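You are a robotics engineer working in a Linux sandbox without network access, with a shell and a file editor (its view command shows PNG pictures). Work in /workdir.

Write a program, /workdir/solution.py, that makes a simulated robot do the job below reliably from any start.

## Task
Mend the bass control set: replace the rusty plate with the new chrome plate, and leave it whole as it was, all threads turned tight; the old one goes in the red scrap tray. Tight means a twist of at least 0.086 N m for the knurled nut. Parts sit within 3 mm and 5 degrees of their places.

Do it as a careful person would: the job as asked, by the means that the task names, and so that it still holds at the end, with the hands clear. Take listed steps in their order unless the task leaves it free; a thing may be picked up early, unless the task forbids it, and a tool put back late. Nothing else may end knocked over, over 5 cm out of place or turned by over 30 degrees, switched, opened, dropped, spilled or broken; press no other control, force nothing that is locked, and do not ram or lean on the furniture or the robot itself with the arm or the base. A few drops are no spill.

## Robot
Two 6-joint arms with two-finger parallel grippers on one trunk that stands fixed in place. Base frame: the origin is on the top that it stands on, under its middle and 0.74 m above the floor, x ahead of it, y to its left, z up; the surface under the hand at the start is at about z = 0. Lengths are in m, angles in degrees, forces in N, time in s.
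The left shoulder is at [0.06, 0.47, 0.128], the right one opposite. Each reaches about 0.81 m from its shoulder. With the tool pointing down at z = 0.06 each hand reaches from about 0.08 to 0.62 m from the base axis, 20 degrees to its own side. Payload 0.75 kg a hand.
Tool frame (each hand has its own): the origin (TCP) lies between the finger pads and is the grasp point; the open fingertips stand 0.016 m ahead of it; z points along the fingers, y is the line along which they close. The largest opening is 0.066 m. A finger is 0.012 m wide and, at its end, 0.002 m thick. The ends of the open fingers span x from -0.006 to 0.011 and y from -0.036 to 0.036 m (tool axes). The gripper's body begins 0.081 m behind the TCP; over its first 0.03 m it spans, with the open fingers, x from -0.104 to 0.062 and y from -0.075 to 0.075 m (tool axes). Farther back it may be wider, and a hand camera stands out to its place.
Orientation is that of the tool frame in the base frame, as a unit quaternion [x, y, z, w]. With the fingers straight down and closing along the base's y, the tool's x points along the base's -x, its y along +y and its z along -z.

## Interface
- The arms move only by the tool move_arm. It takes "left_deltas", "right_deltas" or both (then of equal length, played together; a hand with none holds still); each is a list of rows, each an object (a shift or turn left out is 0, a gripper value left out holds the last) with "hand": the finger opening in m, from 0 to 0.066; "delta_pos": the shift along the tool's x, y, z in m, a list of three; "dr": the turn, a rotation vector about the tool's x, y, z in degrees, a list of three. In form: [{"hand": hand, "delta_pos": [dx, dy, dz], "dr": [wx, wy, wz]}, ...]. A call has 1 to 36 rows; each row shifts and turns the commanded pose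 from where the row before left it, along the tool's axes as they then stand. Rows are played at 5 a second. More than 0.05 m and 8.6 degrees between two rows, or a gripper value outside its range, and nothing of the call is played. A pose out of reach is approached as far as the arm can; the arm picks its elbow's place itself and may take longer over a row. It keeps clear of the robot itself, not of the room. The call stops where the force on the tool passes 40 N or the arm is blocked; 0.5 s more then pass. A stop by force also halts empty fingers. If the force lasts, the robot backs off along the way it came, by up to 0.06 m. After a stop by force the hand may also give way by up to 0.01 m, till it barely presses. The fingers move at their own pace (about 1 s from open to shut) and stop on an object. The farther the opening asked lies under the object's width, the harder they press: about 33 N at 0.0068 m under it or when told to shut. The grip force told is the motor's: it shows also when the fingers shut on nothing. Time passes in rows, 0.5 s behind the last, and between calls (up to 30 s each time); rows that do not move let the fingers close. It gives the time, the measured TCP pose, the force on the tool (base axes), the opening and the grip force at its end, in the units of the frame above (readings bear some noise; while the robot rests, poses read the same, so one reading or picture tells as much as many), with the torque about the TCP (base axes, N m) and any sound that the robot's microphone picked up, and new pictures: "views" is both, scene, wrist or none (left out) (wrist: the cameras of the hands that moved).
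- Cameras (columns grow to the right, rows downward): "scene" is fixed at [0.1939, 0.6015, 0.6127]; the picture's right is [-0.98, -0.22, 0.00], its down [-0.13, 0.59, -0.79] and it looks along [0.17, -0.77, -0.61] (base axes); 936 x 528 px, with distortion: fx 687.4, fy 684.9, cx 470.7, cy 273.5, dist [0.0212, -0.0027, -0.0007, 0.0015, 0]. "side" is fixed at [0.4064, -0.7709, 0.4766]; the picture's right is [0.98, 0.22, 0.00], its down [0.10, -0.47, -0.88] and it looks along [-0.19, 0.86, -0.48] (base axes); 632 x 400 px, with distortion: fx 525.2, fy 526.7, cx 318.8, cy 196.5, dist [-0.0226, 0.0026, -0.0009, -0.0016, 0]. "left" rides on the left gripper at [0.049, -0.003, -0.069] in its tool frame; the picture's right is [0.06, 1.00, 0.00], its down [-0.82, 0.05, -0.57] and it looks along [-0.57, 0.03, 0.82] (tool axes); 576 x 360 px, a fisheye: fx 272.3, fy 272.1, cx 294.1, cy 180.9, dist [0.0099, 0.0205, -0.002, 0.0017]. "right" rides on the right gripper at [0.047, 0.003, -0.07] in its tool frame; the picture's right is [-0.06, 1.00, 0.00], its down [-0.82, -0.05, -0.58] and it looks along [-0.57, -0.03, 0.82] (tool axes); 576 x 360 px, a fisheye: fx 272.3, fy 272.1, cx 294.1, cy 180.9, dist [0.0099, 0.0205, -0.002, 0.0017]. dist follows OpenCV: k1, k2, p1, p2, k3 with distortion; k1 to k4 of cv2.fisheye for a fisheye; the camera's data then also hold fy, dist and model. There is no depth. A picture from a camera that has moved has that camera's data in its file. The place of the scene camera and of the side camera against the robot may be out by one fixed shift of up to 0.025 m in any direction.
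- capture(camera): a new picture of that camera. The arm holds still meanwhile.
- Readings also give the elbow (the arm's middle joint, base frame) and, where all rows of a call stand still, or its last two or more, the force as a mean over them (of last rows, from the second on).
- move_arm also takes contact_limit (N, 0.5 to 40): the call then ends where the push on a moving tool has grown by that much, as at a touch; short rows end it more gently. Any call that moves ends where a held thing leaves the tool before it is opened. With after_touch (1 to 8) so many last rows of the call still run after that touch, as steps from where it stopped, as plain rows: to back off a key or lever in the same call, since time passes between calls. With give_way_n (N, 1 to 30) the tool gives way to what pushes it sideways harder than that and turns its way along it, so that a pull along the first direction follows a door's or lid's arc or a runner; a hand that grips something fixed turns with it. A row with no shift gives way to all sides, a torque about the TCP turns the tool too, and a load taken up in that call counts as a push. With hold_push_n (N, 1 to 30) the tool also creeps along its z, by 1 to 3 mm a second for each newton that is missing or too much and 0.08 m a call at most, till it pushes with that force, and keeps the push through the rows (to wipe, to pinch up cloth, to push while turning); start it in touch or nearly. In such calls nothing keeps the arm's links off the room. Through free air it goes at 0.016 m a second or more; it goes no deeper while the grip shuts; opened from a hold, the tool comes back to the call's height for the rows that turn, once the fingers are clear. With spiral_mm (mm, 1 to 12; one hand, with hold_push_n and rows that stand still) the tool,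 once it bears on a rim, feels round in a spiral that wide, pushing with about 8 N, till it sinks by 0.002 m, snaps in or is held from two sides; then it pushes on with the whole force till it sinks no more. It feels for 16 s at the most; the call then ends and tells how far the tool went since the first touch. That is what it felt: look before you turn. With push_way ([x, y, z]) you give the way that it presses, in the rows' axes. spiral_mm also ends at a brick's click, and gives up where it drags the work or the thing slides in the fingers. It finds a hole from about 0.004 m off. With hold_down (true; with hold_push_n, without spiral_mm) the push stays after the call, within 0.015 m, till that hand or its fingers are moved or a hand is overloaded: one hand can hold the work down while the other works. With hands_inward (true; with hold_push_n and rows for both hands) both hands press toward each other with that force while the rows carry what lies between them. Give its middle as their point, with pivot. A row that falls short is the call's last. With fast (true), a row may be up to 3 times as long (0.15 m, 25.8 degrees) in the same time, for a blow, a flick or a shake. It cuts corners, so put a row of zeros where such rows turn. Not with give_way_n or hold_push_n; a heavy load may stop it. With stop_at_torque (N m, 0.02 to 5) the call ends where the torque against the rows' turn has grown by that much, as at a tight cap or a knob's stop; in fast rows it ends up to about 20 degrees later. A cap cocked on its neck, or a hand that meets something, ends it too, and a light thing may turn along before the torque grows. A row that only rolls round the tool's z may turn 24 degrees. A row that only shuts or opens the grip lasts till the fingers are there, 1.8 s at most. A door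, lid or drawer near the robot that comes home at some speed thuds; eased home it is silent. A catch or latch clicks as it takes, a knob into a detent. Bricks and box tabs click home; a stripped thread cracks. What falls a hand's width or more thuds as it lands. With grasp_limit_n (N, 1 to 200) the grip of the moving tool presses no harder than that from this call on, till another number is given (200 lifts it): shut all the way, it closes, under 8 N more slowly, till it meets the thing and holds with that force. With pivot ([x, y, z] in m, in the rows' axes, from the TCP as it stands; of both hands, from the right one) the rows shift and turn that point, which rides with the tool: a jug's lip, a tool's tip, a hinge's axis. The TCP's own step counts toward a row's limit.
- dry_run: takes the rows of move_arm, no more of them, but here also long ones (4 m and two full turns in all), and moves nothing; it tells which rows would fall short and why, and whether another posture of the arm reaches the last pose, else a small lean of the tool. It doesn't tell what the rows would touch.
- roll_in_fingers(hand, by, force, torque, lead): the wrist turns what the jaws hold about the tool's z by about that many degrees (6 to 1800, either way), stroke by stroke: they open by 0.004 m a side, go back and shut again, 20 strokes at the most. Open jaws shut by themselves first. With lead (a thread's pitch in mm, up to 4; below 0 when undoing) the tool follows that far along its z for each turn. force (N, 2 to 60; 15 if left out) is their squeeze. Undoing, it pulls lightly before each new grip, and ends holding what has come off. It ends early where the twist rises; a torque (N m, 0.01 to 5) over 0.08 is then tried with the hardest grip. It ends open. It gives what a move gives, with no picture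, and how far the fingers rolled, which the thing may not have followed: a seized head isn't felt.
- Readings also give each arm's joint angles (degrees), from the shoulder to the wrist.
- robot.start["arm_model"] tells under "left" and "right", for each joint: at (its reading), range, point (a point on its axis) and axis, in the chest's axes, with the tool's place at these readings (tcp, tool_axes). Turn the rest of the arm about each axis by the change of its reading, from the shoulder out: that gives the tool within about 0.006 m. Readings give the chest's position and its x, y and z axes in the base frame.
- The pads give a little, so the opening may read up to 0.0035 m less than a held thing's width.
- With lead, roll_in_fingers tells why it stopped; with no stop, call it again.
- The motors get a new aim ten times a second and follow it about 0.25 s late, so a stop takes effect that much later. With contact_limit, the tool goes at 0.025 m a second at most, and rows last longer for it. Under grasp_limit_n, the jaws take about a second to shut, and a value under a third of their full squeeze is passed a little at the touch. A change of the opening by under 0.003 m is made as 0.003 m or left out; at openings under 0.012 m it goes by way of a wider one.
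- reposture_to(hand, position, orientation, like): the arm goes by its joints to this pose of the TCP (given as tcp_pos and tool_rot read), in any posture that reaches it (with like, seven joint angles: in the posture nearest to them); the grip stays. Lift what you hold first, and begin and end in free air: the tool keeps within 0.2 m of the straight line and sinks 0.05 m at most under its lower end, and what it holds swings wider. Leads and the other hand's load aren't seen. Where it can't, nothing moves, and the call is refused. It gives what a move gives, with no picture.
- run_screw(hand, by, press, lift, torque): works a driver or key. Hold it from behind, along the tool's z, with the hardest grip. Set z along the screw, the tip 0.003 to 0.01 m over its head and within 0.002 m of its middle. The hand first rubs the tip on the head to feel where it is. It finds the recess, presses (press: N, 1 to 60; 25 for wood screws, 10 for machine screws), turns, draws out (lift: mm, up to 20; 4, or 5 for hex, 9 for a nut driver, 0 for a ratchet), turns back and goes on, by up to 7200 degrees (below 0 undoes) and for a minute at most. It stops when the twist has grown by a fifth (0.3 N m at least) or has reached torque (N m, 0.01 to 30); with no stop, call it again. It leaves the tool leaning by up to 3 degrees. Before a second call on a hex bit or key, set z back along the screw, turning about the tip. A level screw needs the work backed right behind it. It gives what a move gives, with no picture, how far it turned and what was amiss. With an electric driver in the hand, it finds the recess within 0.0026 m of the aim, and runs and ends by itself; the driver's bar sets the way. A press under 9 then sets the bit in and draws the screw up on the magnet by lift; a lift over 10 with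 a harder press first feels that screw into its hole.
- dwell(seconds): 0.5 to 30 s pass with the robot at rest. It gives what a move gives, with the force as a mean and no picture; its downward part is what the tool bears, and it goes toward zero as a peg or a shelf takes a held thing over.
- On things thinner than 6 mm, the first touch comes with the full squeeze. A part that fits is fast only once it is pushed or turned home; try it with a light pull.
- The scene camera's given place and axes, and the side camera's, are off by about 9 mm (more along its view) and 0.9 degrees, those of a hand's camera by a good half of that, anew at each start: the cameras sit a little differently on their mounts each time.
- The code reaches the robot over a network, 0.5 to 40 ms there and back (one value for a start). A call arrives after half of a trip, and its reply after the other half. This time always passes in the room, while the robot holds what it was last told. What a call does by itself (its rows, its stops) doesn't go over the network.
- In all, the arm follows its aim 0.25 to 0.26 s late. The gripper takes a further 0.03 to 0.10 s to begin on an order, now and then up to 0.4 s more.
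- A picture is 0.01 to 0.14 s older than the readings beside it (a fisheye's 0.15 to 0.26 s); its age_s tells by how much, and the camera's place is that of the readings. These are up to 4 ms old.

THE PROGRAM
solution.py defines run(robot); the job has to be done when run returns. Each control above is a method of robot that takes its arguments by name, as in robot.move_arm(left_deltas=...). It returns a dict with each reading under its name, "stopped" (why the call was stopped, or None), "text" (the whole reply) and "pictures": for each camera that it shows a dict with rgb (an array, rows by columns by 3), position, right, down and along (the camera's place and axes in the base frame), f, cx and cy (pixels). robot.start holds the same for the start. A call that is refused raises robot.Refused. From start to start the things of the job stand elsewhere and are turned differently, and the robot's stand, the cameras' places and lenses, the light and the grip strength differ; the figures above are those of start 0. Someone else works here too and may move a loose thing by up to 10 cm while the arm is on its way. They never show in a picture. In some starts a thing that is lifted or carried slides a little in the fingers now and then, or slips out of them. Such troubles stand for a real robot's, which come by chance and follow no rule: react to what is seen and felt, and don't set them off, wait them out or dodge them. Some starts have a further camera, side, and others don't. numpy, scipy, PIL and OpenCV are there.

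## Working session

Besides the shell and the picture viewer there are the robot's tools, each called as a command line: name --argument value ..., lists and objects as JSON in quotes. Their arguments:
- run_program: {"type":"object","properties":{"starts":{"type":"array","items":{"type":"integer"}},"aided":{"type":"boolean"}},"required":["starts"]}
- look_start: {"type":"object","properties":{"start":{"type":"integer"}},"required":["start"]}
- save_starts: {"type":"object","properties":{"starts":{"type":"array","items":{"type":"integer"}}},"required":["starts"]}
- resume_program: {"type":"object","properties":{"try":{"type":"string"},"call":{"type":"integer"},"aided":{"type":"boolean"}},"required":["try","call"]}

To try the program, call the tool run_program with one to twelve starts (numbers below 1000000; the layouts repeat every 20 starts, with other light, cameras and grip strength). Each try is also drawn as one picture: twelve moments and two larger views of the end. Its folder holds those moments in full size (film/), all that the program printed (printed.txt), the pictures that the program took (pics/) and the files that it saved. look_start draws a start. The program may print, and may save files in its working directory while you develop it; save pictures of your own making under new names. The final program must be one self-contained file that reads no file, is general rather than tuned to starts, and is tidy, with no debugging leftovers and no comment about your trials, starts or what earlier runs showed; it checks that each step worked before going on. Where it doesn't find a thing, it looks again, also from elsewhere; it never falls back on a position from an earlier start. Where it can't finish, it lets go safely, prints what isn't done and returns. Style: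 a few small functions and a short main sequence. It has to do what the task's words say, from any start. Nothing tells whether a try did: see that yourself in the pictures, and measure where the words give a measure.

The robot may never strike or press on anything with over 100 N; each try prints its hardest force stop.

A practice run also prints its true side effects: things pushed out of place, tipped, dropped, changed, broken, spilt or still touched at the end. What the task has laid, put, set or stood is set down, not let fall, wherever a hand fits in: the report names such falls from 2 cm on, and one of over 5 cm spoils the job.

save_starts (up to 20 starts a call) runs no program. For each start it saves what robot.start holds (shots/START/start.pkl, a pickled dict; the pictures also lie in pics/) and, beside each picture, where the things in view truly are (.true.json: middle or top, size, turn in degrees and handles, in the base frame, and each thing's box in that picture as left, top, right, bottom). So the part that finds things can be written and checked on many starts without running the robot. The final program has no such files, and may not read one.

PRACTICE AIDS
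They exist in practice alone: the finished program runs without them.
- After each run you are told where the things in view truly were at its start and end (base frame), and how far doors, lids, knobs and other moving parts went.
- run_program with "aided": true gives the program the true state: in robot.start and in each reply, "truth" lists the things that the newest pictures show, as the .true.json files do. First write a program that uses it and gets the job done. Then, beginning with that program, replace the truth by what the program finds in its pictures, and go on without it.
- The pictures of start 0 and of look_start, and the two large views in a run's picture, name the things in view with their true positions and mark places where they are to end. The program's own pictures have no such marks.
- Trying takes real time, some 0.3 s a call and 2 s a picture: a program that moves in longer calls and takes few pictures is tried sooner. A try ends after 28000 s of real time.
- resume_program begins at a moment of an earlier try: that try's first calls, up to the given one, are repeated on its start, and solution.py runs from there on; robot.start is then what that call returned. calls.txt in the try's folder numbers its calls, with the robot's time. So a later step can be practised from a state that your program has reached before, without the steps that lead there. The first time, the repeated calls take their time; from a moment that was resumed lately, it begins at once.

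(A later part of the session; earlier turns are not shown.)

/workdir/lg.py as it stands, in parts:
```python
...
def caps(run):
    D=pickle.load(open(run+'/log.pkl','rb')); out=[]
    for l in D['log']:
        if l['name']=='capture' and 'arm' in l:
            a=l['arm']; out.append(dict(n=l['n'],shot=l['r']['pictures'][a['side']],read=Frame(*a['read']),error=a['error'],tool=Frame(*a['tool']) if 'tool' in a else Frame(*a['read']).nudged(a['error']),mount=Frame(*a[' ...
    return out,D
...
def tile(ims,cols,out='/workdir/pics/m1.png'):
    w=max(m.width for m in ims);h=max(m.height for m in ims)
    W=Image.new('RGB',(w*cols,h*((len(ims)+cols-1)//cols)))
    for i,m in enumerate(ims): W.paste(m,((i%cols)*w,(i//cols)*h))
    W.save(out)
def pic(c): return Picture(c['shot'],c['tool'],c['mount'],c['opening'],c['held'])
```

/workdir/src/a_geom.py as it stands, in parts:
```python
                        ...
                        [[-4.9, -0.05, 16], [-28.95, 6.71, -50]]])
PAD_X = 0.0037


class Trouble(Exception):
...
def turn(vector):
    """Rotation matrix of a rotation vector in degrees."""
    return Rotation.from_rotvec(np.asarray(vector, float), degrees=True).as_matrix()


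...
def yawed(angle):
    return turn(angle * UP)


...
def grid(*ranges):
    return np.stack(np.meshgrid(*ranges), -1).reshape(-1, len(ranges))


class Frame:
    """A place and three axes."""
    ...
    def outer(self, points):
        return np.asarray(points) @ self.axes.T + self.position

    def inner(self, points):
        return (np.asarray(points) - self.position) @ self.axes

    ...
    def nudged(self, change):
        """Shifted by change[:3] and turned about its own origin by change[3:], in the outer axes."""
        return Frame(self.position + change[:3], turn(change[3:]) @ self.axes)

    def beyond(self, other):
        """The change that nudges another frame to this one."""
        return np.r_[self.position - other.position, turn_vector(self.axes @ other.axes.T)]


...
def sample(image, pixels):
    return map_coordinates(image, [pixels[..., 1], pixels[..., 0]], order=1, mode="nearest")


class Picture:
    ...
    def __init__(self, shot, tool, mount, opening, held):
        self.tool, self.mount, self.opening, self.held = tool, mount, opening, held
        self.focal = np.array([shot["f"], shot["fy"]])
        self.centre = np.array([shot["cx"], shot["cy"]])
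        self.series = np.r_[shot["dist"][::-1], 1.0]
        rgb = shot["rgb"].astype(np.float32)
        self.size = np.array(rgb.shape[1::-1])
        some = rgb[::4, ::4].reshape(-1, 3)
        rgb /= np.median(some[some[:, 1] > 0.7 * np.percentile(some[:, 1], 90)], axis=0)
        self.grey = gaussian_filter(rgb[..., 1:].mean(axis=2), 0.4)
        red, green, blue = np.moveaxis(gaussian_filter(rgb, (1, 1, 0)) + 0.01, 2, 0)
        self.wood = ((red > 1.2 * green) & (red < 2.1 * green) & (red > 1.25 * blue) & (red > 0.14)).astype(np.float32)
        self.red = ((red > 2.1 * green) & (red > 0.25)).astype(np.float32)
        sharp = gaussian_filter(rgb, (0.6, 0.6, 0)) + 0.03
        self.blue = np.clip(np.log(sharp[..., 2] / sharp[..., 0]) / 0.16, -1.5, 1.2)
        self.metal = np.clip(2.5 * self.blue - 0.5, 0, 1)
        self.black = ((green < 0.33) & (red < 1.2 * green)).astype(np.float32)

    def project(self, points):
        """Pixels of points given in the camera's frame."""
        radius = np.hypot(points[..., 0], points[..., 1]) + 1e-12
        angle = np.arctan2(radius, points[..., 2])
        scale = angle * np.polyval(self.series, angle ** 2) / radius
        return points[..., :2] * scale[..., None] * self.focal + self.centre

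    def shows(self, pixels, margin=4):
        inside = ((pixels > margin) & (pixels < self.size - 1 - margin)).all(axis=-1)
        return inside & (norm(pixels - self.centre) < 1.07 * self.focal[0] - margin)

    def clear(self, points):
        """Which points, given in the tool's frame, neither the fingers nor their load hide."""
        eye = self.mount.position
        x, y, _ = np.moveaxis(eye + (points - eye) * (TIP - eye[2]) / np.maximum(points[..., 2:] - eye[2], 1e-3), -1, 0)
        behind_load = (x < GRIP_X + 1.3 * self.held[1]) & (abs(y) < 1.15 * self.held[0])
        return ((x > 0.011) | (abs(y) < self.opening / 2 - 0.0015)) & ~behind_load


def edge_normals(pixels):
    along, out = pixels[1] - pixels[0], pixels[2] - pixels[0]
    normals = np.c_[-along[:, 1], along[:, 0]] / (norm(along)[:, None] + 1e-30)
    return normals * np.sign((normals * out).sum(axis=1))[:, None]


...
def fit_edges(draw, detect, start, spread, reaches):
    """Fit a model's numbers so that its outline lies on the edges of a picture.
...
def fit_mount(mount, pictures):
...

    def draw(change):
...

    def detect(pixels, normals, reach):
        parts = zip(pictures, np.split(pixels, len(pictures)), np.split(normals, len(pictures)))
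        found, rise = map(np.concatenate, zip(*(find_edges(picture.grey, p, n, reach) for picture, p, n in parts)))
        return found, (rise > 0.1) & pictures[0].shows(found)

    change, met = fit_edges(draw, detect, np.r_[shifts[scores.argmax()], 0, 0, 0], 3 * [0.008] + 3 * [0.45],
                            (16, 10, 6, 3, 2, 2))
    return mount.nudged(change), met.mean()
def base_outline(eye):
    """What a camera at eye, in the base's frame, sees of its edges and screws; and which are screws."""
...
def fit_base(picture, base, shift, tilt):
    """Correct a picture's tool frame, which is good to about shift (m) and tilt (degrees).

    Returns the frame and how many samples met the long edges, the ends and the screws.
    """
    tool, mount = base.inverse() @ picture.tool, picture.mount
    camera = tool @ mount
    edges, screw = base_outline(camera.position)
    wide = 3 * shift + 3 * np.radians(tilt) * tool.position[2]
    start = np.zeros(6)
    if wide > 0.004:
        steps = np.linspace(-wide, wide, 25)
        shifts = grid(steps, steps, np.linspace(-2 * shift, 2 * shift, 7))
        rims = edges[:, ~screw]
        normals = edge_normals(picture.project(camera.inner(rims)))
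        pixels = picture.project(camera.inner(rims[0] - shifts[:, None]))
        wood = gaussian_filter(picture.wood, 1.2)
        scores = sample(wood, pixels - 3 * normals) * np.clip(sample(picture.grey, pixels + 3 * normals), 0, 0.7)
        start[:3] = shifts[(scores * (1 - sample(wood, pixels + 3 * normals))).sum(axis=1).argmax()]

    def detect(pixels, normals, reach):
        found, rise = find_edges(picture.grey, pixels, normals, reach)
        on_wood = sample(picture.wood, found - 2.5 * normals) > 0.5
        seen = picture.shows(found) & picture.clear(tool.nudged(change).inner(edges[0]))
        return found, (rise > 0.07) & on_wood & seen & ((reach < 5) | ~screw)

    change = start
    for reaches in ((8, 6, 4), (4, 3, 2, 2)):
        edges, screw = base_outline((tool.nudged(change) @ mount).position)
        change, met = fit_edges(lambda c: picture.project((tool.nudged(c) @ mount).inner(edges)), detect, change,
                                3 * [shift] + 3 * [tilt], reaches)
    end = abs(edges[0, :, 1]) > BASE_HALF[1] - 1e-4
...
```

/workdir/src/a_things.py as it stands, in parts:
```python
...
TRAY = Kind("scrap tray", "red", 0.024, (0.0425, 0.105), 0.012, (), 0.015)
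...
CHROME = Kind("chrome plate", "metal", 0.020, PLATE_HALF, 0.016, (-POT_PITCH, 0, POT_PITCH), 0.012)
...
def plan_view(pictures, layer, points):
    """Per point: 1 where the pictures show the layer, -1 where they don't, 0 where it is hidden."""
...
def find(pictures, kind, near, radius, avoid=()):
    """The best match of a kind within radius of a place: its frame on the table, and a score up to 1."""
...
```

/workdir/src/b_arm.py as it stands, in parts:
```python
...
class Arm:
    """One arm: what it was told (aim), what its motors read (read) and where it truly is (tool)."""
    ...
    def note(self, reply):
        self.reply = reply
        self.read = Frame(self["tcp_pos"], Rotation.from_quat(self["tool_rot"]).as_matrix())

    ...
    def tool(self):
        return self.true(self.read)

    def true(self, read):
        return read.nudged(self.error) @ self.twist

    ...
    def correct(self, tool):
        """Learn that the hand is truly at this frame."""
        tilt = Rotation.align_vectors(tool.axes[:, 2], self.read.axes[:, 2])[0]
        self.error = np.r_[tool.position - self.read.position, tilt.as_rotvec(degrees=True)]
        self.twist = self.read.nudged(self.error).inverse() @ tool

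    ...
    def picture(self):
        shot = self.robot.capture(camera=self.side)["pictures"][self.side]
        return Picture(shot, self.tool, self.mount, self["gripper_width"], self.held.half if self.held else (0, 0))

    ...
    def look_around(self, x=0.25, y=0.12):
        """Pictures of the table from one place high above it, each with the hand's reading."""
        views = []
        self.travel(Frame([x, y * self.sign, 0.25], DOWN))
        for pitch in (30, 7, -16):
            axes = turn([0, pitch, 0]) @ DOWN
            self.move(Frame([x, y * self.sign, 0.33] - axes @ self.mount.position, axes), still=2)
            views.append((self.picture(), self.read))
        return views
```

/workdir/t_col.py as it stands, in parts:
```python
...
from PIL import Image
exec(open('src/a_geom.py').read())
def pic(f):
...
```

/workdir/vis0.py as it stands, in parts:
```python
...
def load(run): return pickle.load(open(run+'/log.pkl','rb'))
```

```bash
cd /workdir; python3 - <<'E'
s=open('src/a_geom.py').read()
s=s.replace('''    change = start
    for reaches in ((8, 6, 4), (4, 3, 2, 2)):
        edges, screw = base_outline((tool.nudged(change) @ mount).position)
        change, met = fit_edges(lambda c: picture.project((tool.nudged(c) @ mount).inner(edges)), detect, change,
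                                3 * [shift] + 3 * [tilt], reaches)
''','''    def draw(change):
        pixels = picture.project((tool.nudged(change) @ mount).inner(edges))
        return pixels + change[6] * edge_normals(pixels)

    change = start
    for reaches in ((8, 6, 4), (4, 3, 2, 2)):
        edges, screw = base_outline((tool.nudged(change) @ mount).position)
        change, met = fit_edges(draw, detect, change, 3 * [shift] + 3 * [tilt] + [BIAS], reaches)
    global LAST; LAST=change[6]
''')
s=s.replace("    start = np.zeros(6)\n","    start = np.zeros(7)\n")
s=s.replace("turn(change[3:]) @ self.axes","turn(change[3:6]) @ self.axes")
s=s.replace("PAD_X = 0.0037\n","PAD_X = 0.0037\nBIAS = 0.7\n")
open('src/a_geom.py','w').write(s)
E
cat > t_bias.py <<'E'
import lg
from lg import *
R={}
for b in (1e-4,0.7):
  lg.BIAS=b; rows=[]
  for run in sorted(glob.glob('runs/021_*')):
    C,D=caps(run); base=Frame(np.array([t for t in D['start']['truth'] if t['name']=='rusty plate'][0]['centre'])*[1,1,0],np.eye(3))
    for h in ('left','right'):
        c1,c2=[c for c in C if c['side']==h][-2:]; e=[]
        for c,pr in((c1,(0.008,4)),(c2,(0.003,1))):
            t,met=fit_base(pic(c),base,*pr); e.append(np.r_[t.beyond(c['read'])*[1e3,1e3,1e3,1,1,1],lg.LAST])
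        rows.append(np.r_[e[1]-e[0],e[1][2],e[1][6]])
  rows=np.array(rows); print(b,rows.mean(0),rows.std(0))
E
python3 t_bias.py
```

```text
0.0001 [-0.14 -0.21 -0.93  0.08 -0.05  0.09  0.    1.07 -0.  ] [0.41 0.67 0.62 0.19 0.17 0.28 0.   1.47 0.  ]
0.7 [-0.27 -0.2  -0.85  0.09 -0.1   0.08  0.01  1.02 -0.04] [0.35 0.52 0.51 0.18 0.14 0.27 0.09 1.48 0.1 ]
```

```bash
cd /workdir; cat > t_age.py <<'E'
from lg import *
for run in sorted(glob.glob('runs/021_*'))[:4]:
    D=pickle.load(open(run+'/log.pkl','rb')); L=D['log']
    for i,l in enumerate(L):
        if l['name']=='capture' and i>25:
            h=l['k']['camera']; s=l['r']['pictures'][h]; pr=L[i-1]['r']
            cam=Frame(*l['arm']['read'])@Frame(*l['arm']['mount'])
            print(i,h[0],pr['time'],l['r'].get('time'),s.get('age_s'),[k for k in l['r'] if 'tcp' in k], (np.array(l['r'].get(h+'_tcp_pos',[0,0,0]))-pr[h+'_tcp_pos'])*1e3 ,end=' | ')
    print()
print(l['r'].keys(), s.keys()); print([l['r']['text'] for l in L if l['name']=='capture'][-1])
E
python3 t_age.py | cut -c1-900
```

```text
34 r 34.3 None 0.204 [] [-365.5   79.7 -104.8] | 41 l 46.0 None 0.197 [] [-249.8 -124.5 -237.4] | 43 l 47.6 None 0.205 [] [-288.9 -122.5 -240.4] | 45 l 49.2 None 0.199 [] [-318.  -121.5 -262.9] | 48 l 53.3 None 0.195 [] [-365.   -16.4 -136.8] | 62 l 63.1 None 0.223 [] [-365.1  -17.1  -94.4] | 
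34 r 33.3 None 0.191 [] [-314.8   27.6 -106.2] | 41 l 45.4 None 0.183 [] [-257.6 -122.9 -252. ] | 43 l 47.0 None 0.189 [] [-291.6 -120.7 -257.5] | 45 l 48.5 None 0.205 [] [-314.8 -120.9 -277.2] | 48 l 52.5 None 0.176 [] [-315.2  -48.1 -145.3] | 60 l 60.6 None 0.175 [] [-315.8  -47.8 -105.7] | 
34 r 35.5 None 0.194 [] [-362.6  -33.4  -90.1] | 42 l 49.2 None 0.206 [] [-256.7 -120.1 -246.1] | 44 l 50.8 None 0.215 [] [-292.5 -117.6 -251.3] | 46 l 52.4 None 0.212 [] [-316.9 -115.9 -272.2] | 49 l 56.3 None 0.205 [] [-365.9 -147.9 -145.2] | 62 l 65.4 None 0.222 [] [-365.9 -148.7 -105.2] | 
35 r 35.5 None 0.217 [] [-365.6   -1.5 -101.2] | 42 l 47.6 None 0.226 [] [-253.6 -123.4 -244.2] | 44 l 49.2 None 0.208 [] [-291.  -122.2 -247.6] | 46 l 50.8 None 0.233 [] [-317.8 -120.1 -269.9] | 49 l 54.8 None 0.22 [] [-364.9  -98.4 -145.7] | 62 l 63.5 None 0.228 [] [-365.   -98.7 -105.1] | 
dict_keys(['stopped', 'text', 'time', 'left_tcp_pos', 'left_tool_rot', 'left_wrist_force', 'left_torque', 'left_gripper_width', 'left_grasp_force', 'left_joint angles', 'left_elbow', 'right_tcp_pos', 'right_tool_rot', 'right_wrist_force', 'right_torque', 'right_gripper_width', 'right_grasp_force', 'right_joint angles', 'right_elbow', "left joints allow a turn about the tool's z of", 'chest position', 'chest axes', 'truth', 'pictures']) dict_keys(['position', 'right', 'down', 'along', 'f', 'cx', 'cy', 'fy', 'dist', 'model', 'age_s', 'rgb'])
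taken
```

```bash
cd /workdir; python3 - <<'E'
s=open('src/a_geom.py').read()
s=s.replace('''    def draw(change):
        pixels = picture.project((tool.nudged(change) @ mount).inner(edges))
        return pixels + change[6] * edge_normals(pixels)

''','')
s=s.replace('''fit_edges(draw, detect, change, 3 * [shift] + 3 * [tilt] + [BIAS], reaches)
    global LAST; LAST=change[6]
''','''fit_edges(lambda c: picture.project((tool.nudged(c) @ mount).inner(edges)), detect, change,
                                3 * [shift] + 3 * [tilt], reaches)
''')
s=s.replace("    start = np.zeros(7)\n","    start = np.zeros(6)\n").replace("BIAS = 0.7\n","").replace("turn(change[3:6]) @ self.axes","turn(change[3:]) @ self.axes")
s=s.replace('''        self.black = ''','''        self.table = ((green > 0.4) & (abs(np.log(blue / red)) < 0.08)).astype(np.float32)
        self.black = ''')
open('src/a_geom.py','w').write(s)
s=open('src/b_arm.py').read()
s=s.replace('''        shot = self.robot.capture(''','''        self.note(self.robot.dwell(seconds=0.5))
        shot = self.robot.capture(''').replace(", axes), still=2)",", axes))")
open('src/b_arm.py','w').write(s)
E
cat > t_sv.py <<'E'
from lg import *
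def survey(run,h):
    C,D=caps(run); T={t['name']:t for t in D['start']['truth']}
    base=Frame(np.array(T['rusty plate']['centre'])*[1,1,0],np.eye(3)); cs=[c for c in C if c['side']==h]
    a=Arm.__new__(Arm); a.read=cs[-2]['read']; a.correct(fit_base(pic(cs[-2]),base,0.008,4)[0])
    P=[pic(c) for c in cs[-5:-2]]
    for p,c in zip(P,cs[-5:-2]): p.tool=a.true(c['read'])
    return P,T,base
if __name__=='__main__':
  ims=[]
  for run in sorted(glob.glob('runs/021_*')):
    print(run[-7:],end=' ')
    for h in ('left','right'):
        P,T,base=survey(run,h)
        for K,n,dy in((TRAY,'scrap tray',0),(CHROME,'chrome plate',90)):
            F,s=find(P,K,np.array([0.3,0.0]),0.4); print(h[0],n[:3],((F.position-T[n]['centre'])[:2]*1e3).round(),round((F.yaw-T[n]['yaw']-dy+90)%180-90),round(s,2),end=' | ')
        pts=grid(np.arange(0.4,-0.4,-0.002),np.arange(0.62,0.0,-0.002),[0])[:,[1,0,2]].reshape(-1,400,3)
        f=[plan_view(P,l,pts) for l in('wood','table','metal','red')]; im=np.stack([np.maximum(f[0]*.6,f[3]),f[1]*.6,f[2]],-1); ims.append(Image.fromarray((127+127*im).astype(np.uint8)))
    print()
  tile(ims[:2]+ims[2:6]+ims[10:14]+ims[14:16],4)
E
python3 t_sv.py
```

```text
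_start0 l scr [-8. 18.] 0 0.55 | l chr [-2. -1.] 1 0.83 | r scr [2. 0.] 0 0.81 | r chr [-4.  1.] 1 0.48 | 
_start1 l scr [ -7. -12.] -1 0.89 | l chr [ 1. -6.] 10 0.39 | r scr [257. 108.] -1 0.13 | r chr [-1.  2.] 2 0.35 | 
start12 l scr [1. 2.] -2 0.83 | l chr [1. 2.] 0 0.92 | r scr [ -7. -10.] 2 0.7 | r chr [-5.  6.] 0 0.57 | 
_start2 l scr [8. 2.] 0 0.62 | l chr [2. 2.] 0 0.86 | r scr [ 2. -4.] 0 0.7 | r chr [ 2. -4.] 0 0.71 | 
_start3 l scr [2. 6.] -1 0.73 | l chr [-0.  1.] 0 0.92 | r scr [ 0. -2.] -1 0.79 | r chr [ 4. -1.] 8 0.53 | 
_start5 l scr [ 6. 33.] -5 0.72 | l chr [-5.  9.] -1 0.47 | r scr [-2.  1.] -1 0.87 | r chr [-1. -1.] -1 0.67 | 
_start6 l scr [ 2. 12.] -4 0.56 | l chr [1. 1.] 1 0.81 | r scr [ 0. -2.] 0 0.54 | r chr [ 51. -19.] 1 0.31 | 
_start7 l scr [-0.  2.] 2 0.83 | l chr [-2.  2.] -1 0.48 | r scr [-2.  6.] 2 0.68 | r chr [-2. 12.] -5 0.39 | 
_start8 l scr [0. 5.] -2 0.68 | l chr [-2.  1.] -1 0.52 | r scr [ 0. -1.] -2 0.53 | r chr [ 0. -1.] -1 0.91 | 
_start9 l scr [3. 6.] -1 0.72 | l chr [1. 3.] -1 0.92 | r scr [-1. -2.] -1 0.79 | r chr [47. -1.] -1 0.39 | 
```

View /workdir/pics/m1.png

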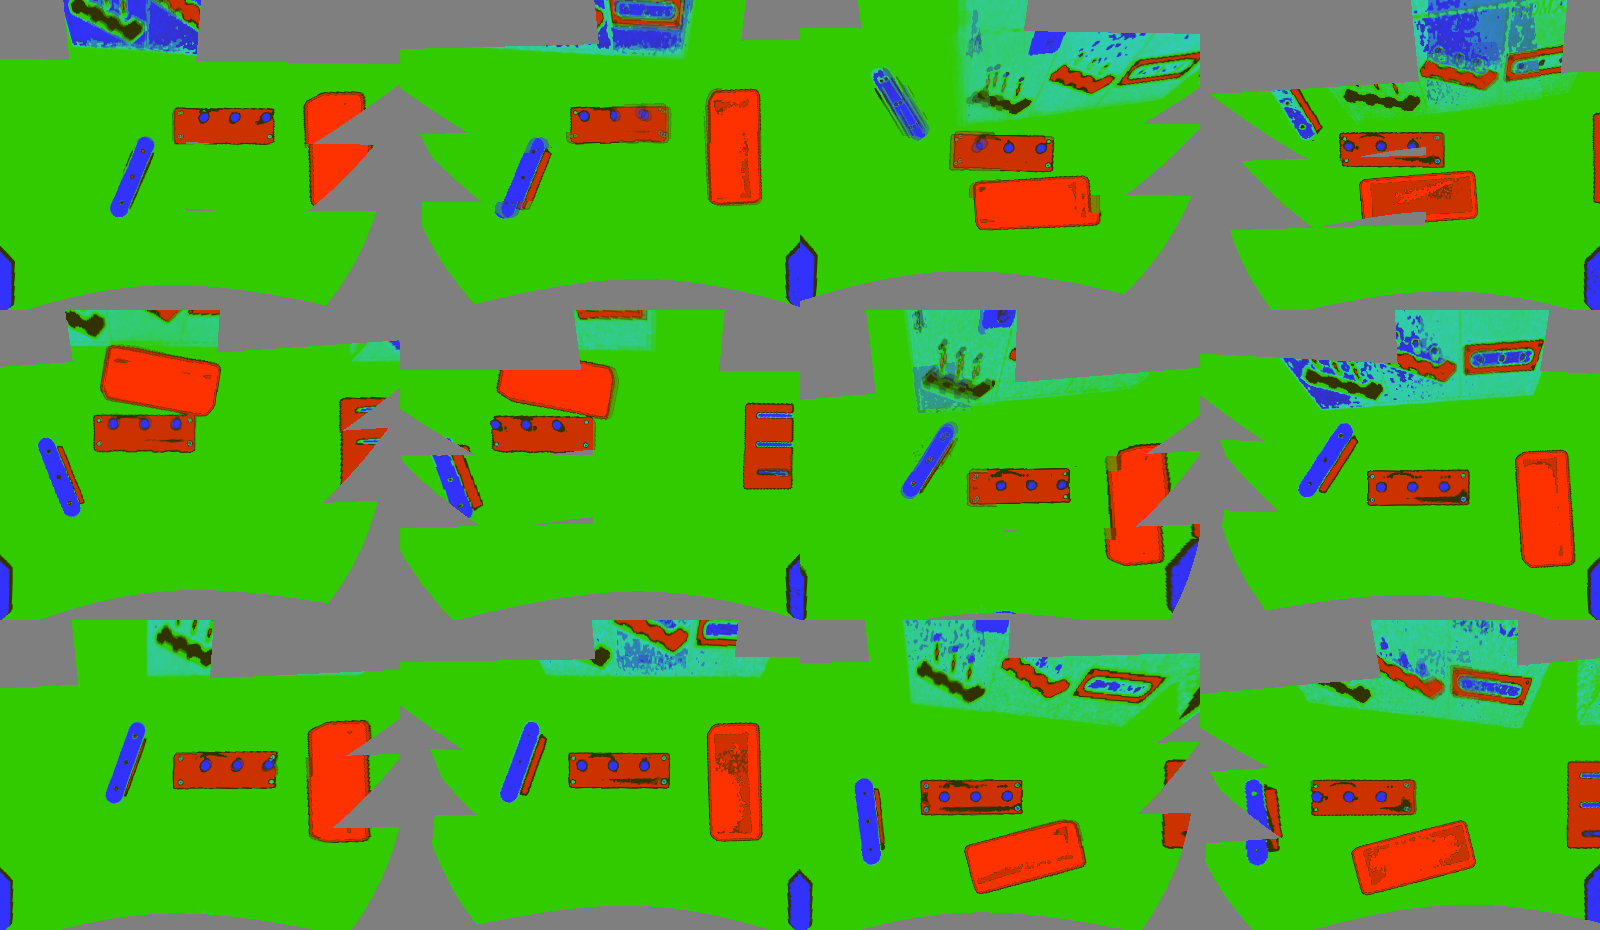

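```bash
cd /workdir; cat > t_stat.py <<'E'
from t_sv import *
def raw(shot):
    rgb=shot['rgb'].astype(np.float32); some=rgb[::4,::4].reshape(-1,3); m=np.median(some[some[:,1]>0.7*np.percentile(some[:,1],90)],axis=0); return m
for run in sorted(glob.glob('runs/021_*')):
  C,D=caps(run)
  for h in ('left','right'):
    cs=[c for c in C if c['side']==h]; W=np.array([raw(c['shot']) for c in cs]); ch=np.log(W[:,2]/W[:,0])
    P,T,base=survey(run,h); P+= [pic(cs[-1])]; P[-1].tool=fit_base(P[-1],base,0.003,1)[0]
    tr=Frame(np.array(T['scrap tray']['centre'])*[1,1,0],yawed(T['scrap tray']['yaw']))
    sets={'tray':tr.outer(grid(np.linspace(-.02,.02,7),np.linspace(-.08,.08,21),[0.004])),'wood':base.outer(grid([-.026,-.023],np.linspace(-.07,.07,41),[0.018])),'rust':base.outer(grid([-.008,0,0.008],[-.03,-.026,-.022,.022,.026,.03],[0.036]))}
    out='%s %s G%3.0f-%3.0f b/r %.2f+-%.3f'%(run[-2:],h[0],W[:,1].min(),W[:,1].max(),ch[0],abs(ch-ch[0]).max())
    for n,pts in sets.items():
        v=[]
        for p,c in zip(P,cs[-5:-2]+cs[-1:]):
            if n=='rust' and p is not P[-1]: continue
            l=p.tool.inner(pts); px=p.project(p.mount.inner(l)); s=p.shows(px)&p.clear(l)
            im=gaussian_filter(c['shot']['rgb']/raw(c['shot']),(1,1,0))+0.01
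            v+=list(np.stack([sample(im[...,k],px[s]) for k in range(3)],1))
        v=np.array(v)
        if len(v): out+=' | %s r/g %s b/g %s'%(n,np.percentile(v[:,0]/v[:,1],[10,90]),np.percentile(v[:,2]/v[:,1],[10,90]))
    print(out)
E
python3 t_stat.py
```

```text
t0 l G153-174 b/r -0.22+-0.006 | tray r/g [2.51 2.84] b/g [0.94 1.03] | wood r/g [1.3  1.36] b/g [0.88 0.92] | rust r/g [1.57 1.66] b/g [0.76 0.81]
t0 r G168-189 b/r -0.17+-0.012 | tray r/g [2.14 2.57] b/g [1.02 1.06] | wood r/g [1.28 1.38] b/g [0.86 0.93] | rust r/g [1.57 1.7 ] b/g [0.74 0.83]
t1 l G152-192 b/r -0.19+-0.042 | tray r/g [2.24 2.48] b/g [1.02 1.05] | wood r/g [1.23 1.42] b/g [0.81 0.96] | rust r/g [1.59 1.68] b/g [0.73 0.79]
t1 r G191-216 b/r -0.21+-0.039 | tray r/g [1.98 2.12] b/g [1.05 1.07] | wood r/g [1.24 1.33] b/g [0.87 0.96] | rust r/g [1.55 1.69] b/g [0.73 0.81]
12 l G170-193 b/r -0.17+-0.015 | tray r/g [2.57 2.78] b/g [0.99 1.02] | wood r/g [1.26 1.35] b/g [0.86 0.94] | rust r/g [1.55 1.63] b/g [0.76 0.81]
12 r G164-180 b/r -0.19+-0.002 | tray r/g [2.63 2.87] b/g [0.97 1.01] | wood r/g [1.31 1.4 ] b/g [0.81 0.9 ] | rust r/g [1.4  1.65] b/g [0.76 0.9 ]
t2 l G144-173 b/r -0.23+-0.012 | tray r/g [2.35 2.66] b/g [1.   1.05] | wood r/g [1.28 1.36] b/g [0.84 0.93] | rust r/g [1.59 1.65] b/g [0.75 0.8 ]
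t2 r G164-185 b/r -0.23+-0.007 | tray r/g [2.11 2.39] b/g [1.03 1.07] | wood r/g [1.28 1.39] b/g [0.82 0.93] | rust r/g [1.53 1.66] b/g [0.74 0.87]
t3 l G150-173 b/r -0.25+-0.009 | tray r/g [2.42 2.69] b/g [0.99 1.03] | wood r/g [1.25 1.35] b/g [0.85 0.96] | rust r/g [1.57 1.64] b/g [0.75 0.81]
t3 r G156-185 b/r -0.22+-0.005 | tray r/g [2.15 2.54] b/g [1.02 1.06] | wood r/g [1.23 1.34] b/g [0.87 0.97] | rust r/g [1.56 1.7 ] b/g [0.74 0.84]
t5 l G165-184 b/r -0.28+-0.023 | tray r/g [2.46 2.84] b/g [0.95 1.01] | wood r/g [1.25 1.3 ] b/g [0.88 0.95] | rust r/g [1.57 1.64] b/g [0.75 0.81]
t5 r G169-188 b/r -0.23+-0.009 | tray r/g [2.19 2.58] b/g [1.   1.05] | wood r/g [1.18 1.3 ] b/g [0.91 0.99] | rust r/g [1.54 1.68] b/g [0.72 0.83]
t6 l G183-211 b/r -0.13+-0.007 | tray r/g [2.46 2.73] b/g [0.97 1.04] | wood r/g [1.26 1.3 ] b/g [0.92 0.96] | rust r/g [1.55 1.63] b/g [0.78 0.84]
t6 r G170-202 b/r -0.10+-0.009 | tray r/g [2.07 2.5 ] b/g [1.03 1.07] | wood r/g [1.22 1.32] b/g [0.89 0.98] | rust r/g [1.54 1.69] b/g [0.75 0.83]
t7 l G159-169 b/r -0.10+-0.009 | tray r/g [2.14 2.41] b/g [1.04 1.08] | wood r/g [1.19 1.29] b/g [0.92 1.  ] | rust r/g [1.56 1.65] b/g [0.77 0.85]
t7 r G146-159 b/r -0.12+-0.011 | tray r/g [2.11 2.22] b/g [1.04 1.07] | wood r/g [1.23 1.38] b/g [0.86 0.99] | rust r/g [1.55 1.73] b/g [0.71 0.83]
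t8 l G166-183 b/r -0.15+-0.016 | tray r/g [2.46 2.65] b/g [1.01 1.04] | wood r/g [1.26 1.32] b/g [0.9  0.95] | rust r/g [1.56 1.64] b/g [0.77 0.83]
t8 r G177-196 b/r -0.19+-0.023 | tray r/g [2.07 2.45] b/g [1.04 1.07] | wood r/g [1.27 1.4 ] b/g [0.82 0.94] | rust r/g [1.51 1.65] b/g [0.76 0.86]
t9 l G167-200 b/r -0.31+-0.009 | tray r/g [2.36 2.62] b/g [1.   1.03] | wood r/g [1.29 1.36] b/g [0.86 0.93] | rust r/g [1.56 1.64] b/g [0.75 0.8 ]
t9 r G153-169 b/r -0.31+-0.004 | tray r/g [2.19 2.46] b/g [1.02 1.05] | wood r/g [1.3 1.4] b/g [0.82 0.91] | rust r/g [1.42 1.71] b/g [0.7  0.89]
```

```bash
cd /workdir && ls && cat mk.sh && cat src/a_geom.py
```

```text
__pycache__
blk.pkl
corr.pkl
exp
lg.py
mk.sh
mont.py
mounts.pkl
pics
plot.py
runs
shots
solution.py
src
start0
stash_bare.pkl
stash_chrome.pkl
stash_down.pkl
stash_hover.pkl
stash_nut.pkl
stash_nutoff.pkl
stash_seat.pkl
t_age.py
t_axis.py
t_bias.py
t_blk0.py
t_cams.py
t_col.py
t_err.py
t_errs.py
t_fing0.py
t_fing1.py
t_fr.py
t_fr2.py
t_fr3.py
t_gl.py
t_kp.py
t_list.py
t_log.py
t_nut.py
t_plate.py
t_stat.py
t_sv.py
t_trk.py
vis0.py
#!/bin/bash
cd /workdir; cat src/*.py exp/harness.py "$@" > solution.py; python3 -m py_compile solution.py
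"""Mend the bass control set: swap its rusty plate for the chrome one.

Every fine move is guided by a hand camera. The camera is first placed against the fingers that it
sees; the wooden base of the set, which is screwed to the table, then tells where the hand truly is.
"""
from collections import namedtuple

import cv2
import numpy as np
from scipy.ndimage import gaussian_filter, gaussian_filter1d, map_coordinates
from scipy.spatial.transform import Rotation

MM = 0.001
UP = np.array([0.0, 0.0, 1.0])
DOWN = np.diag([-1.0, 1.0, -1.0])
TIP = 0.016               # from the TCP to the fingertips
GRIP_X = 0.003            # where along the tool's x a part is held

# Sizes of the set. Heights are above the table; the base's frame has y along the row of pots.
BASE_HALF = np.array([0.032, 0.0953])
BASE_TOP = 0.0178
SCREWS = np.array([[x, y, 0.021] for x in (-0.0222, 0.0222) for y in (-0.0855, 0.0855)])
POT_PITCH = 0.052
PLATE_HALF = np.array([0.016, 0.080])
PLATE_TOP = 0.036
KNOB_TOP = 0.062

# Edges of the finger on the +y side, from its inner face: outer ridge, tip, far side of the pad.
FINGER = MM * np.array([[[4.9, 1.97, 16], [12.56, 18.48, -22]],
                        [[4.9, 0, 16], [-4.9, 0, 16]],
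                        [[-4.9, -0.05, 16], [-28.95, 6.71, -50]]])
PAD_X = 0.0037


class Trouble(Exception):
    """A step did not work."""


class Dropped(Trouble):
    """What the hand carried has left it."""


# ---------------------------------------------------------------- geometry

def turn(vector):
    """Rotation matrix of a rotation vector in degrees."""
    return Rotation.from_rotvec(np.asarray(vector, float), degrees=True).as_matrix()


def turn_vector(matrix):
    return Rotation.from_matrix(matrix).as_rotvec(degrees=True)


def yawed(angle):
    return turn(angle * UP)


def norm(vectors):
    return np.linalg.norm(vectors, axis=-1)


def grid(*ranges):
    return np.stack(np.meshgrid(*ranges), -1).reshape(-1, len(ranges))


class Frame:
    """A place and three axes."""

    def __init__(self, position, axes):
        self.position, self.axes = np.array(position, float), np.array(axes, float)

    @property
    def yaw(self):
        """How far its y is turned from the y of the outer frame, seen from above."""
        return np.degrees(np.arctan2(-self.axes[0, 1], self.axes[1, 1]))

    def outer(self, points):
        return np.asarray(points) @ self.axes.T + self.position

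    def inner(self, points):
        return (np.asarray(points) - self.position) @ self.axes

    def __matmul__(self, other):
        return Frame(self.outer(other.position), self.axes @ other.axes)

    def inverse(self):
        return Frame(-self.position @ self.axes, self.axes.T)

    def nudged(self, change):
        """Shifted by change[:3] and turned about its own origin by change[3:], in the outer axes."""
        return Frame(self.position + change[:3], turn(change[3:]) @ self.axes)

    def beyond(self, other):
        """The change that nudges another frame to this one."""
        return np.r_[self.position - other.position, turn_vector(self.axes @ other.axes.T)]


def outline(points, along, out):
    """Edge samples, each with a neighbour along the edge and one on its brighter side."""
    points = np.asarray(points, float)
    return np.stack([points, points + 1e-5 * np.asarray(along), points + 1e-5 * np.asarray(out)])


def line(start, end, out, count, span=(0.04, 0.96)):
    start, end = np.asarray(start, float), np.asarray(end, float)
    return outline(start + np.linspace(*span, count)[:, None] * (end - start), end - start, out)


def arc(centre, radius, count, middle=0.0, width=360.0, out=1):
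    angles = np.radians(middle + width * ((np.arange(count) + 0.5) / count - 0.5))
    spokes = np.c_[np.cos(angles), np.sin(angles), np.zeros(count)]
    return outline(np.asarray(centre) + radius * spokes, np.cross(UP, spokes), out * spokes)


def joined(outlines):
    return np.concatenate(outlines, axis=1)


# ---------------------------------------------------------------- pictures

def sample(image, pixels):
    return map_coordinates(image, [pixels[..., 1], pixels[..., 0]], order=1, mode="nearest")


class Picture:
    """A hand camera's picture, its colours divided by those of the table.

    tool is where the hand was, mount the camera's frame in it, held the half size of what it carried.
    """

    def __init__(self, shot, tool, mount, opening, held):
        self.tool, self.mount, self.opening, self.held = tool, mount, opening, held
        self.focal = np.array([shot["f"], shot["fy"]])
        self.centre = np.array([shot["cx"], shot["cy"]])
        self.series = np.r_[shot["dist"][::-1], 1.0]
        rgb = shot["rgb"].astype(np.float32)
        self.size = np.array(rgb.shape[1::-1])
        some = rgb[::4, ::4].reshape(-1, 3)
        rgb /= np.median(some[some[:, 1] > 0.7 * np.percentile(some[:, 1], 90)], axis=0)
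        self.grey = gaussian_filter(rgb[..., 1:].mean(axis=2), 0.4)
        red, green, blue = np.moveaxis(gaussian_filter(rgb, (1, 1, 0)) + 0.01, 2, 0)
        self.wood = ((red > 1.2 * green) & (red < 2.1 * green) & (red > 1.25 * blue) & (red > 0.14)).astype(np.float32)
        self.red = ((red > 2.1 * green) & (red > 0.25)).astype(np.float32)
        sharp = gaussian_filter(rgb, (0.6, 0.6, 0)) + 0.03
        self.blue = np.clip(np.log(sharp[..., 2] / sharp[..., 0]) / 0.16, -1.5, 1.2)
        self.metal = np.clip(2.5 * self.blue - 0.5, 0, 1)
        self.table = ((green > 0.4) & (abs(np.log(blue / red)) < 0.08)).astype(np.float32)
        self.black = ((green < 0.33) & (red < 1.2 * green)).astype(np.float32)

    def project(self, points):
        """Pixels of points given in the camera's frame."""
        radius = np.hypot(points[..., 0], points[..., 1]) + 1e-12
        angle = np.arctan2(radius, points[..., 2])
        scale = angle * np.polyval(self.series, angle ** 2) / radius
        return points[..., :2] * scale[..., None] * self.focal + self.centre

    def shows(self, pixels, margin=4):
        inside = ((pixels > margin) & (pixels < self.size - 1 - margin)).all(axis=-1)
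        return inside & (norm(pixels - self.centre) < 1.07 * self.focal[0] - margin)

    def clear(self, points):
        """Which points, given in the tool's frame, neither the fingers nor their load hide."""
        eye = self.mount.position
        x, y, _ = np.moveaxis(eye + (points - eye) * (TIP - eye[2]) / np.maximum(points[..., 2:] - eye[2], 1e-3), -1, 0)
        behind_load = (x < GRIP_X + 1.3 * self.held[1]) & (abs(y) < 1.15 * self.held[0])
        return ((x > 0.011) | (abs(y) < self.opening / 2 - 0.0015)) & ~behind_load


def edge_normals(pixels):
    along, out = pixels[1] - pixels[0], pixels[2] - pixels[0]
    normals = np.c_[-along[:, 1], along[:, 0]] / (norm(along)[:, None] + 1e-30)
    return normals * np.sign((normals * out).sum(axis=1))[:, None]


def find_edges(image, pixels, normals, reach):
    """The steepest rise within reach along each normal: its pixel and its height."""
    steps = np.arange(-reach - 2, reach + 2.01, 0.25)
    profile = sample(image, pixels[:, None] + steps[:, None] * normals[:, None])
    rise = 8 * gaussian_filter1d(profile, 2.5, axis=1, order=1, mode="nearest")
    best = 8 + rise[:, 8:-8].argmax(axis=1)
    before, peak, after = (rise[np.arange(len(best)), best + k] for k in (-1, 0, 1))
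    fine = np.clip(0.5 * (before - after) / (before - 2 * peak + after - 1e-9), -1, 1)
    is_peak = (peak >= before) & (peak >= after)
    return pixels + (steps[best] + 0.25 * fine)[:, None] * normals, peak * is_peak


def fit_edges(draw, detect, start, spread, reaches):
    """Fit a model's numbers so that its outline lies on the edges of a picture.

    draw(numbers) gives the outline's pixels, detect(pixels, normals, reach) the edges found there and
    which of them count; spread is how far from zero each number is expected to lie.
    Returns the numbers and which samples ended on an edge.
    """
    numbers, spread = np.array(start, float), np.asarray(spread, float)
    for reach in reaches:
        pixels = draw(numbers)
        normals = edge_normals(pixels)
        found, good = detect(pixels[0], normals, reach)
        slopes = np.stack([((draw(numbers + step)[0] - pixels[0]) * normals).sum(axis=1)
                           for step in np.diag(1e-3 * spread)], axis=1) / 1e-3
        misses = ((found - pixels[0]) * normals).sum(axis=1)
        change = np.zeros(len(numbers))
        for scale in reach * np.array([1.0, 0.6, 0.4, 0.25, 0.25, 0.25]):
            weights = good / (1 + ((misses - slopes @ change) / scale) ** 2) ** 2 / max(0.25 * reach, 0.6) ** 2
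            change = np.linalg.solve(slopes.T @ (weights[:, None] * slopes) + np.eye(len(numbers)),
                                     slopes.T @ (weights * misses) - numbers / spread)
        numbers = numbers + change * spread
    return numbers, good & (abs(misses - slopes @ change) < 0.8)


def finger_outline(opening):
    one = joined([line(*FINGER[0], (1, 1, 1), 14, (0.06, 0.8)), line(*FINGER[1], (0, -1, 0.3), 6, (0.2, 0.8)),
                  line(*FINGER[2], (-0.3, -1, 0), 18, (0.04, 0.8))]) + [PAD_X, opening / 2, 0]
    return joined([one, one * [1, -1, 1]])


def fit_mount(mount, pictures):
    """The camera's frame in the tool's, from pictures of the fingers; and the share of edges met."""
    edges = [finger_outline(picture.opening) for picture in pictures]
    shifts = grid(*3 * [np.arange(-18, 18.1, 1.5) * MM])
    scores = 0
    for picture, edge in zip(pictures, edges):
        edge = edge[:, edge[0, :, 2] > 0]
        dark = gaussian_filter((picture.grey < 0.4).astype(float), 2.5)
        normals = edge_normals(picture.project(mount.inner(edge)))
        pixels = picture.project(mount.inner(edge[0] - shifts[:, None]))
        scores = scores + (sample(dark, pixels - 4 * normals) - sample(dark, pixels + 4 * normals)).mean(axis=1)

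    def draw(change):
        return joined([picture.project(mount.nudged(change).inner(edge)) for picture, edge in zip(pictures, edges)])

    def detect(pixels, normals, reach):
        parts = zip(pictures, np.split(pixels, len(pictures)), np.split(normals, len(pictures)))
        found, rise = map(np.concatenate, zip(*(find_edges(picture.grey, p, n, reach) for picture, p, n in parts)))
        return found, (rise > 0.1) & pictures[0].shows(found)

    change, met = fit_edges(draw, detect, np.r_[shifts[scores.argmax()], 0, 0, 0], 3 * [0.008] + 3 * [0.45],
                            (16, 10, 6, 3, 2, 2))
    return mount.nudged(change), met.mean()


def base_outline(eye):
    """What a camera at eye, in the base's frame, sees of its edges and screws; and which are screws."""
    (x, y), rims = BASE_HALF, []
    for side in (-1, 1):
        z = 0 if side * eye[0] > x else BASE_TOP
        long_edge = line([side * x, -y, z], [side * x, y, z], (side, 0, 0), 48)
        beside_label = (abs((long_edge[0, :, 1] / POT_PITCH + 0.5) % 1 - 0.5) > 0.36) | (abs(long_edge[0, :, 1]) > 0.072)
        rims.append(long_edge[:, beside_label | (side > 0)])
        z = 0 if side * eye[1] > y else BASE_TOP
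        rims.append(line([-x, side * y, z], [x, side * y, z], (0, side, 0), 16, (0.07, 0.93)))
    rims = joined(rims)
    edges = joined([rims] + [arc(screw, 0.0035, 12, out=-1) for screw in SCREWS])
    sight = eye - edges[0]
    hidden = np.zeros(edges.shape[1], bool)
    for z in np.linspace(PLATE_TOP - 0.002, KNOB_TOP, 6):
        at = edges[0] + sight * ((z - edges[0, :, 2]) / sight[:, 2])[:, None]
        if z < PLATE_TOP:
            nearest, radius = np.clip(at[:, 1], -0.064, 0.064), PLATE_HALF[0]
        else:
            nearest, radius = POT_PITCH * np.clip(np.round(at[:, 1] / POT_PITCH), -1, 1), 0.010
        hidden |= np.hypot(at[:, 0], at[:, 1] - nearest) < radius + 0.0015
    return edges[:, ~hidden], (np.arange(len(hidden)) >= rims.shape[1])[~hidden]


def fit_base(picture, base, shift, tilt):
    """Correct a picture's tool frame, which is good to about shift (m) and tilt (degrees).

    Returns the frame and how many samples met the long edges, the ends and the screws.
    """
    tool, mount = base.inverse() @ picture.tool, picture.mount
    camera = tool @ mount
    edges, screw = base_outline(camera.position)
    wide = 3 * shift + 3 * np.radians(tilt) * tool.position[2]
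    start = np.zeros(6)
    if wide > 0.004:
        steps = np.linspace(-wide, wide, 25)
        shifts = grid(steps, steps, np.linspace(-2 * shift, 2 * shift, 7))
        rims = edges[:, ~screw]
        normals = edge_normals(picture.project(camera.inner(rims)))
        pixels = picture.project(camera.inner(rims[0] - shifts[:, None]))
        wood = gaussian_filter(picture.wood, 1.2)
        scores = sample(wood, pixels - 3 * normals) * np.clip(sample(picture.grey, pixels + 3 * normals), 0, 0.7)
        start[:3] = shifts[(scores * (1 - sample(wood, pixels + 3 * normals))).sum(axis=1).argmax()]

    def detect(pixels, normals, reach):
        found, rise = find_edges(picture.grey, pixels, normals, reach)
        on_wood = sample(picture.wood, found - 2.5 * normals) > 0.5
        seen = picture.shows(found) & picture.clear(tool.nudged(change).inner(edges[0]))
        return found, (rise > 0.07) & on_wood & seen & ((reach < 5) | ~screw)

    change = start
    for reaches in ((8, 6, 4), (4, 3, 2, 2)):
        edges, screw = base_outline((tool.nudged(change) @ mount).position)
        change, met = fit_edges(lambda c: picture.project((tool.nudged(c) @ mount).inner(edges)), detect, change,
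                                3 * [shift] + 3 * [tilt], reaches)
    end = abs(edges[0, :, 1]) > BASE_HALF[1] - 1e-4
    return base @ tool.nudged(change), np.array([(met & ~screw & ~end).sum(), (met & end).sum(), (met & screw).sum()])
```

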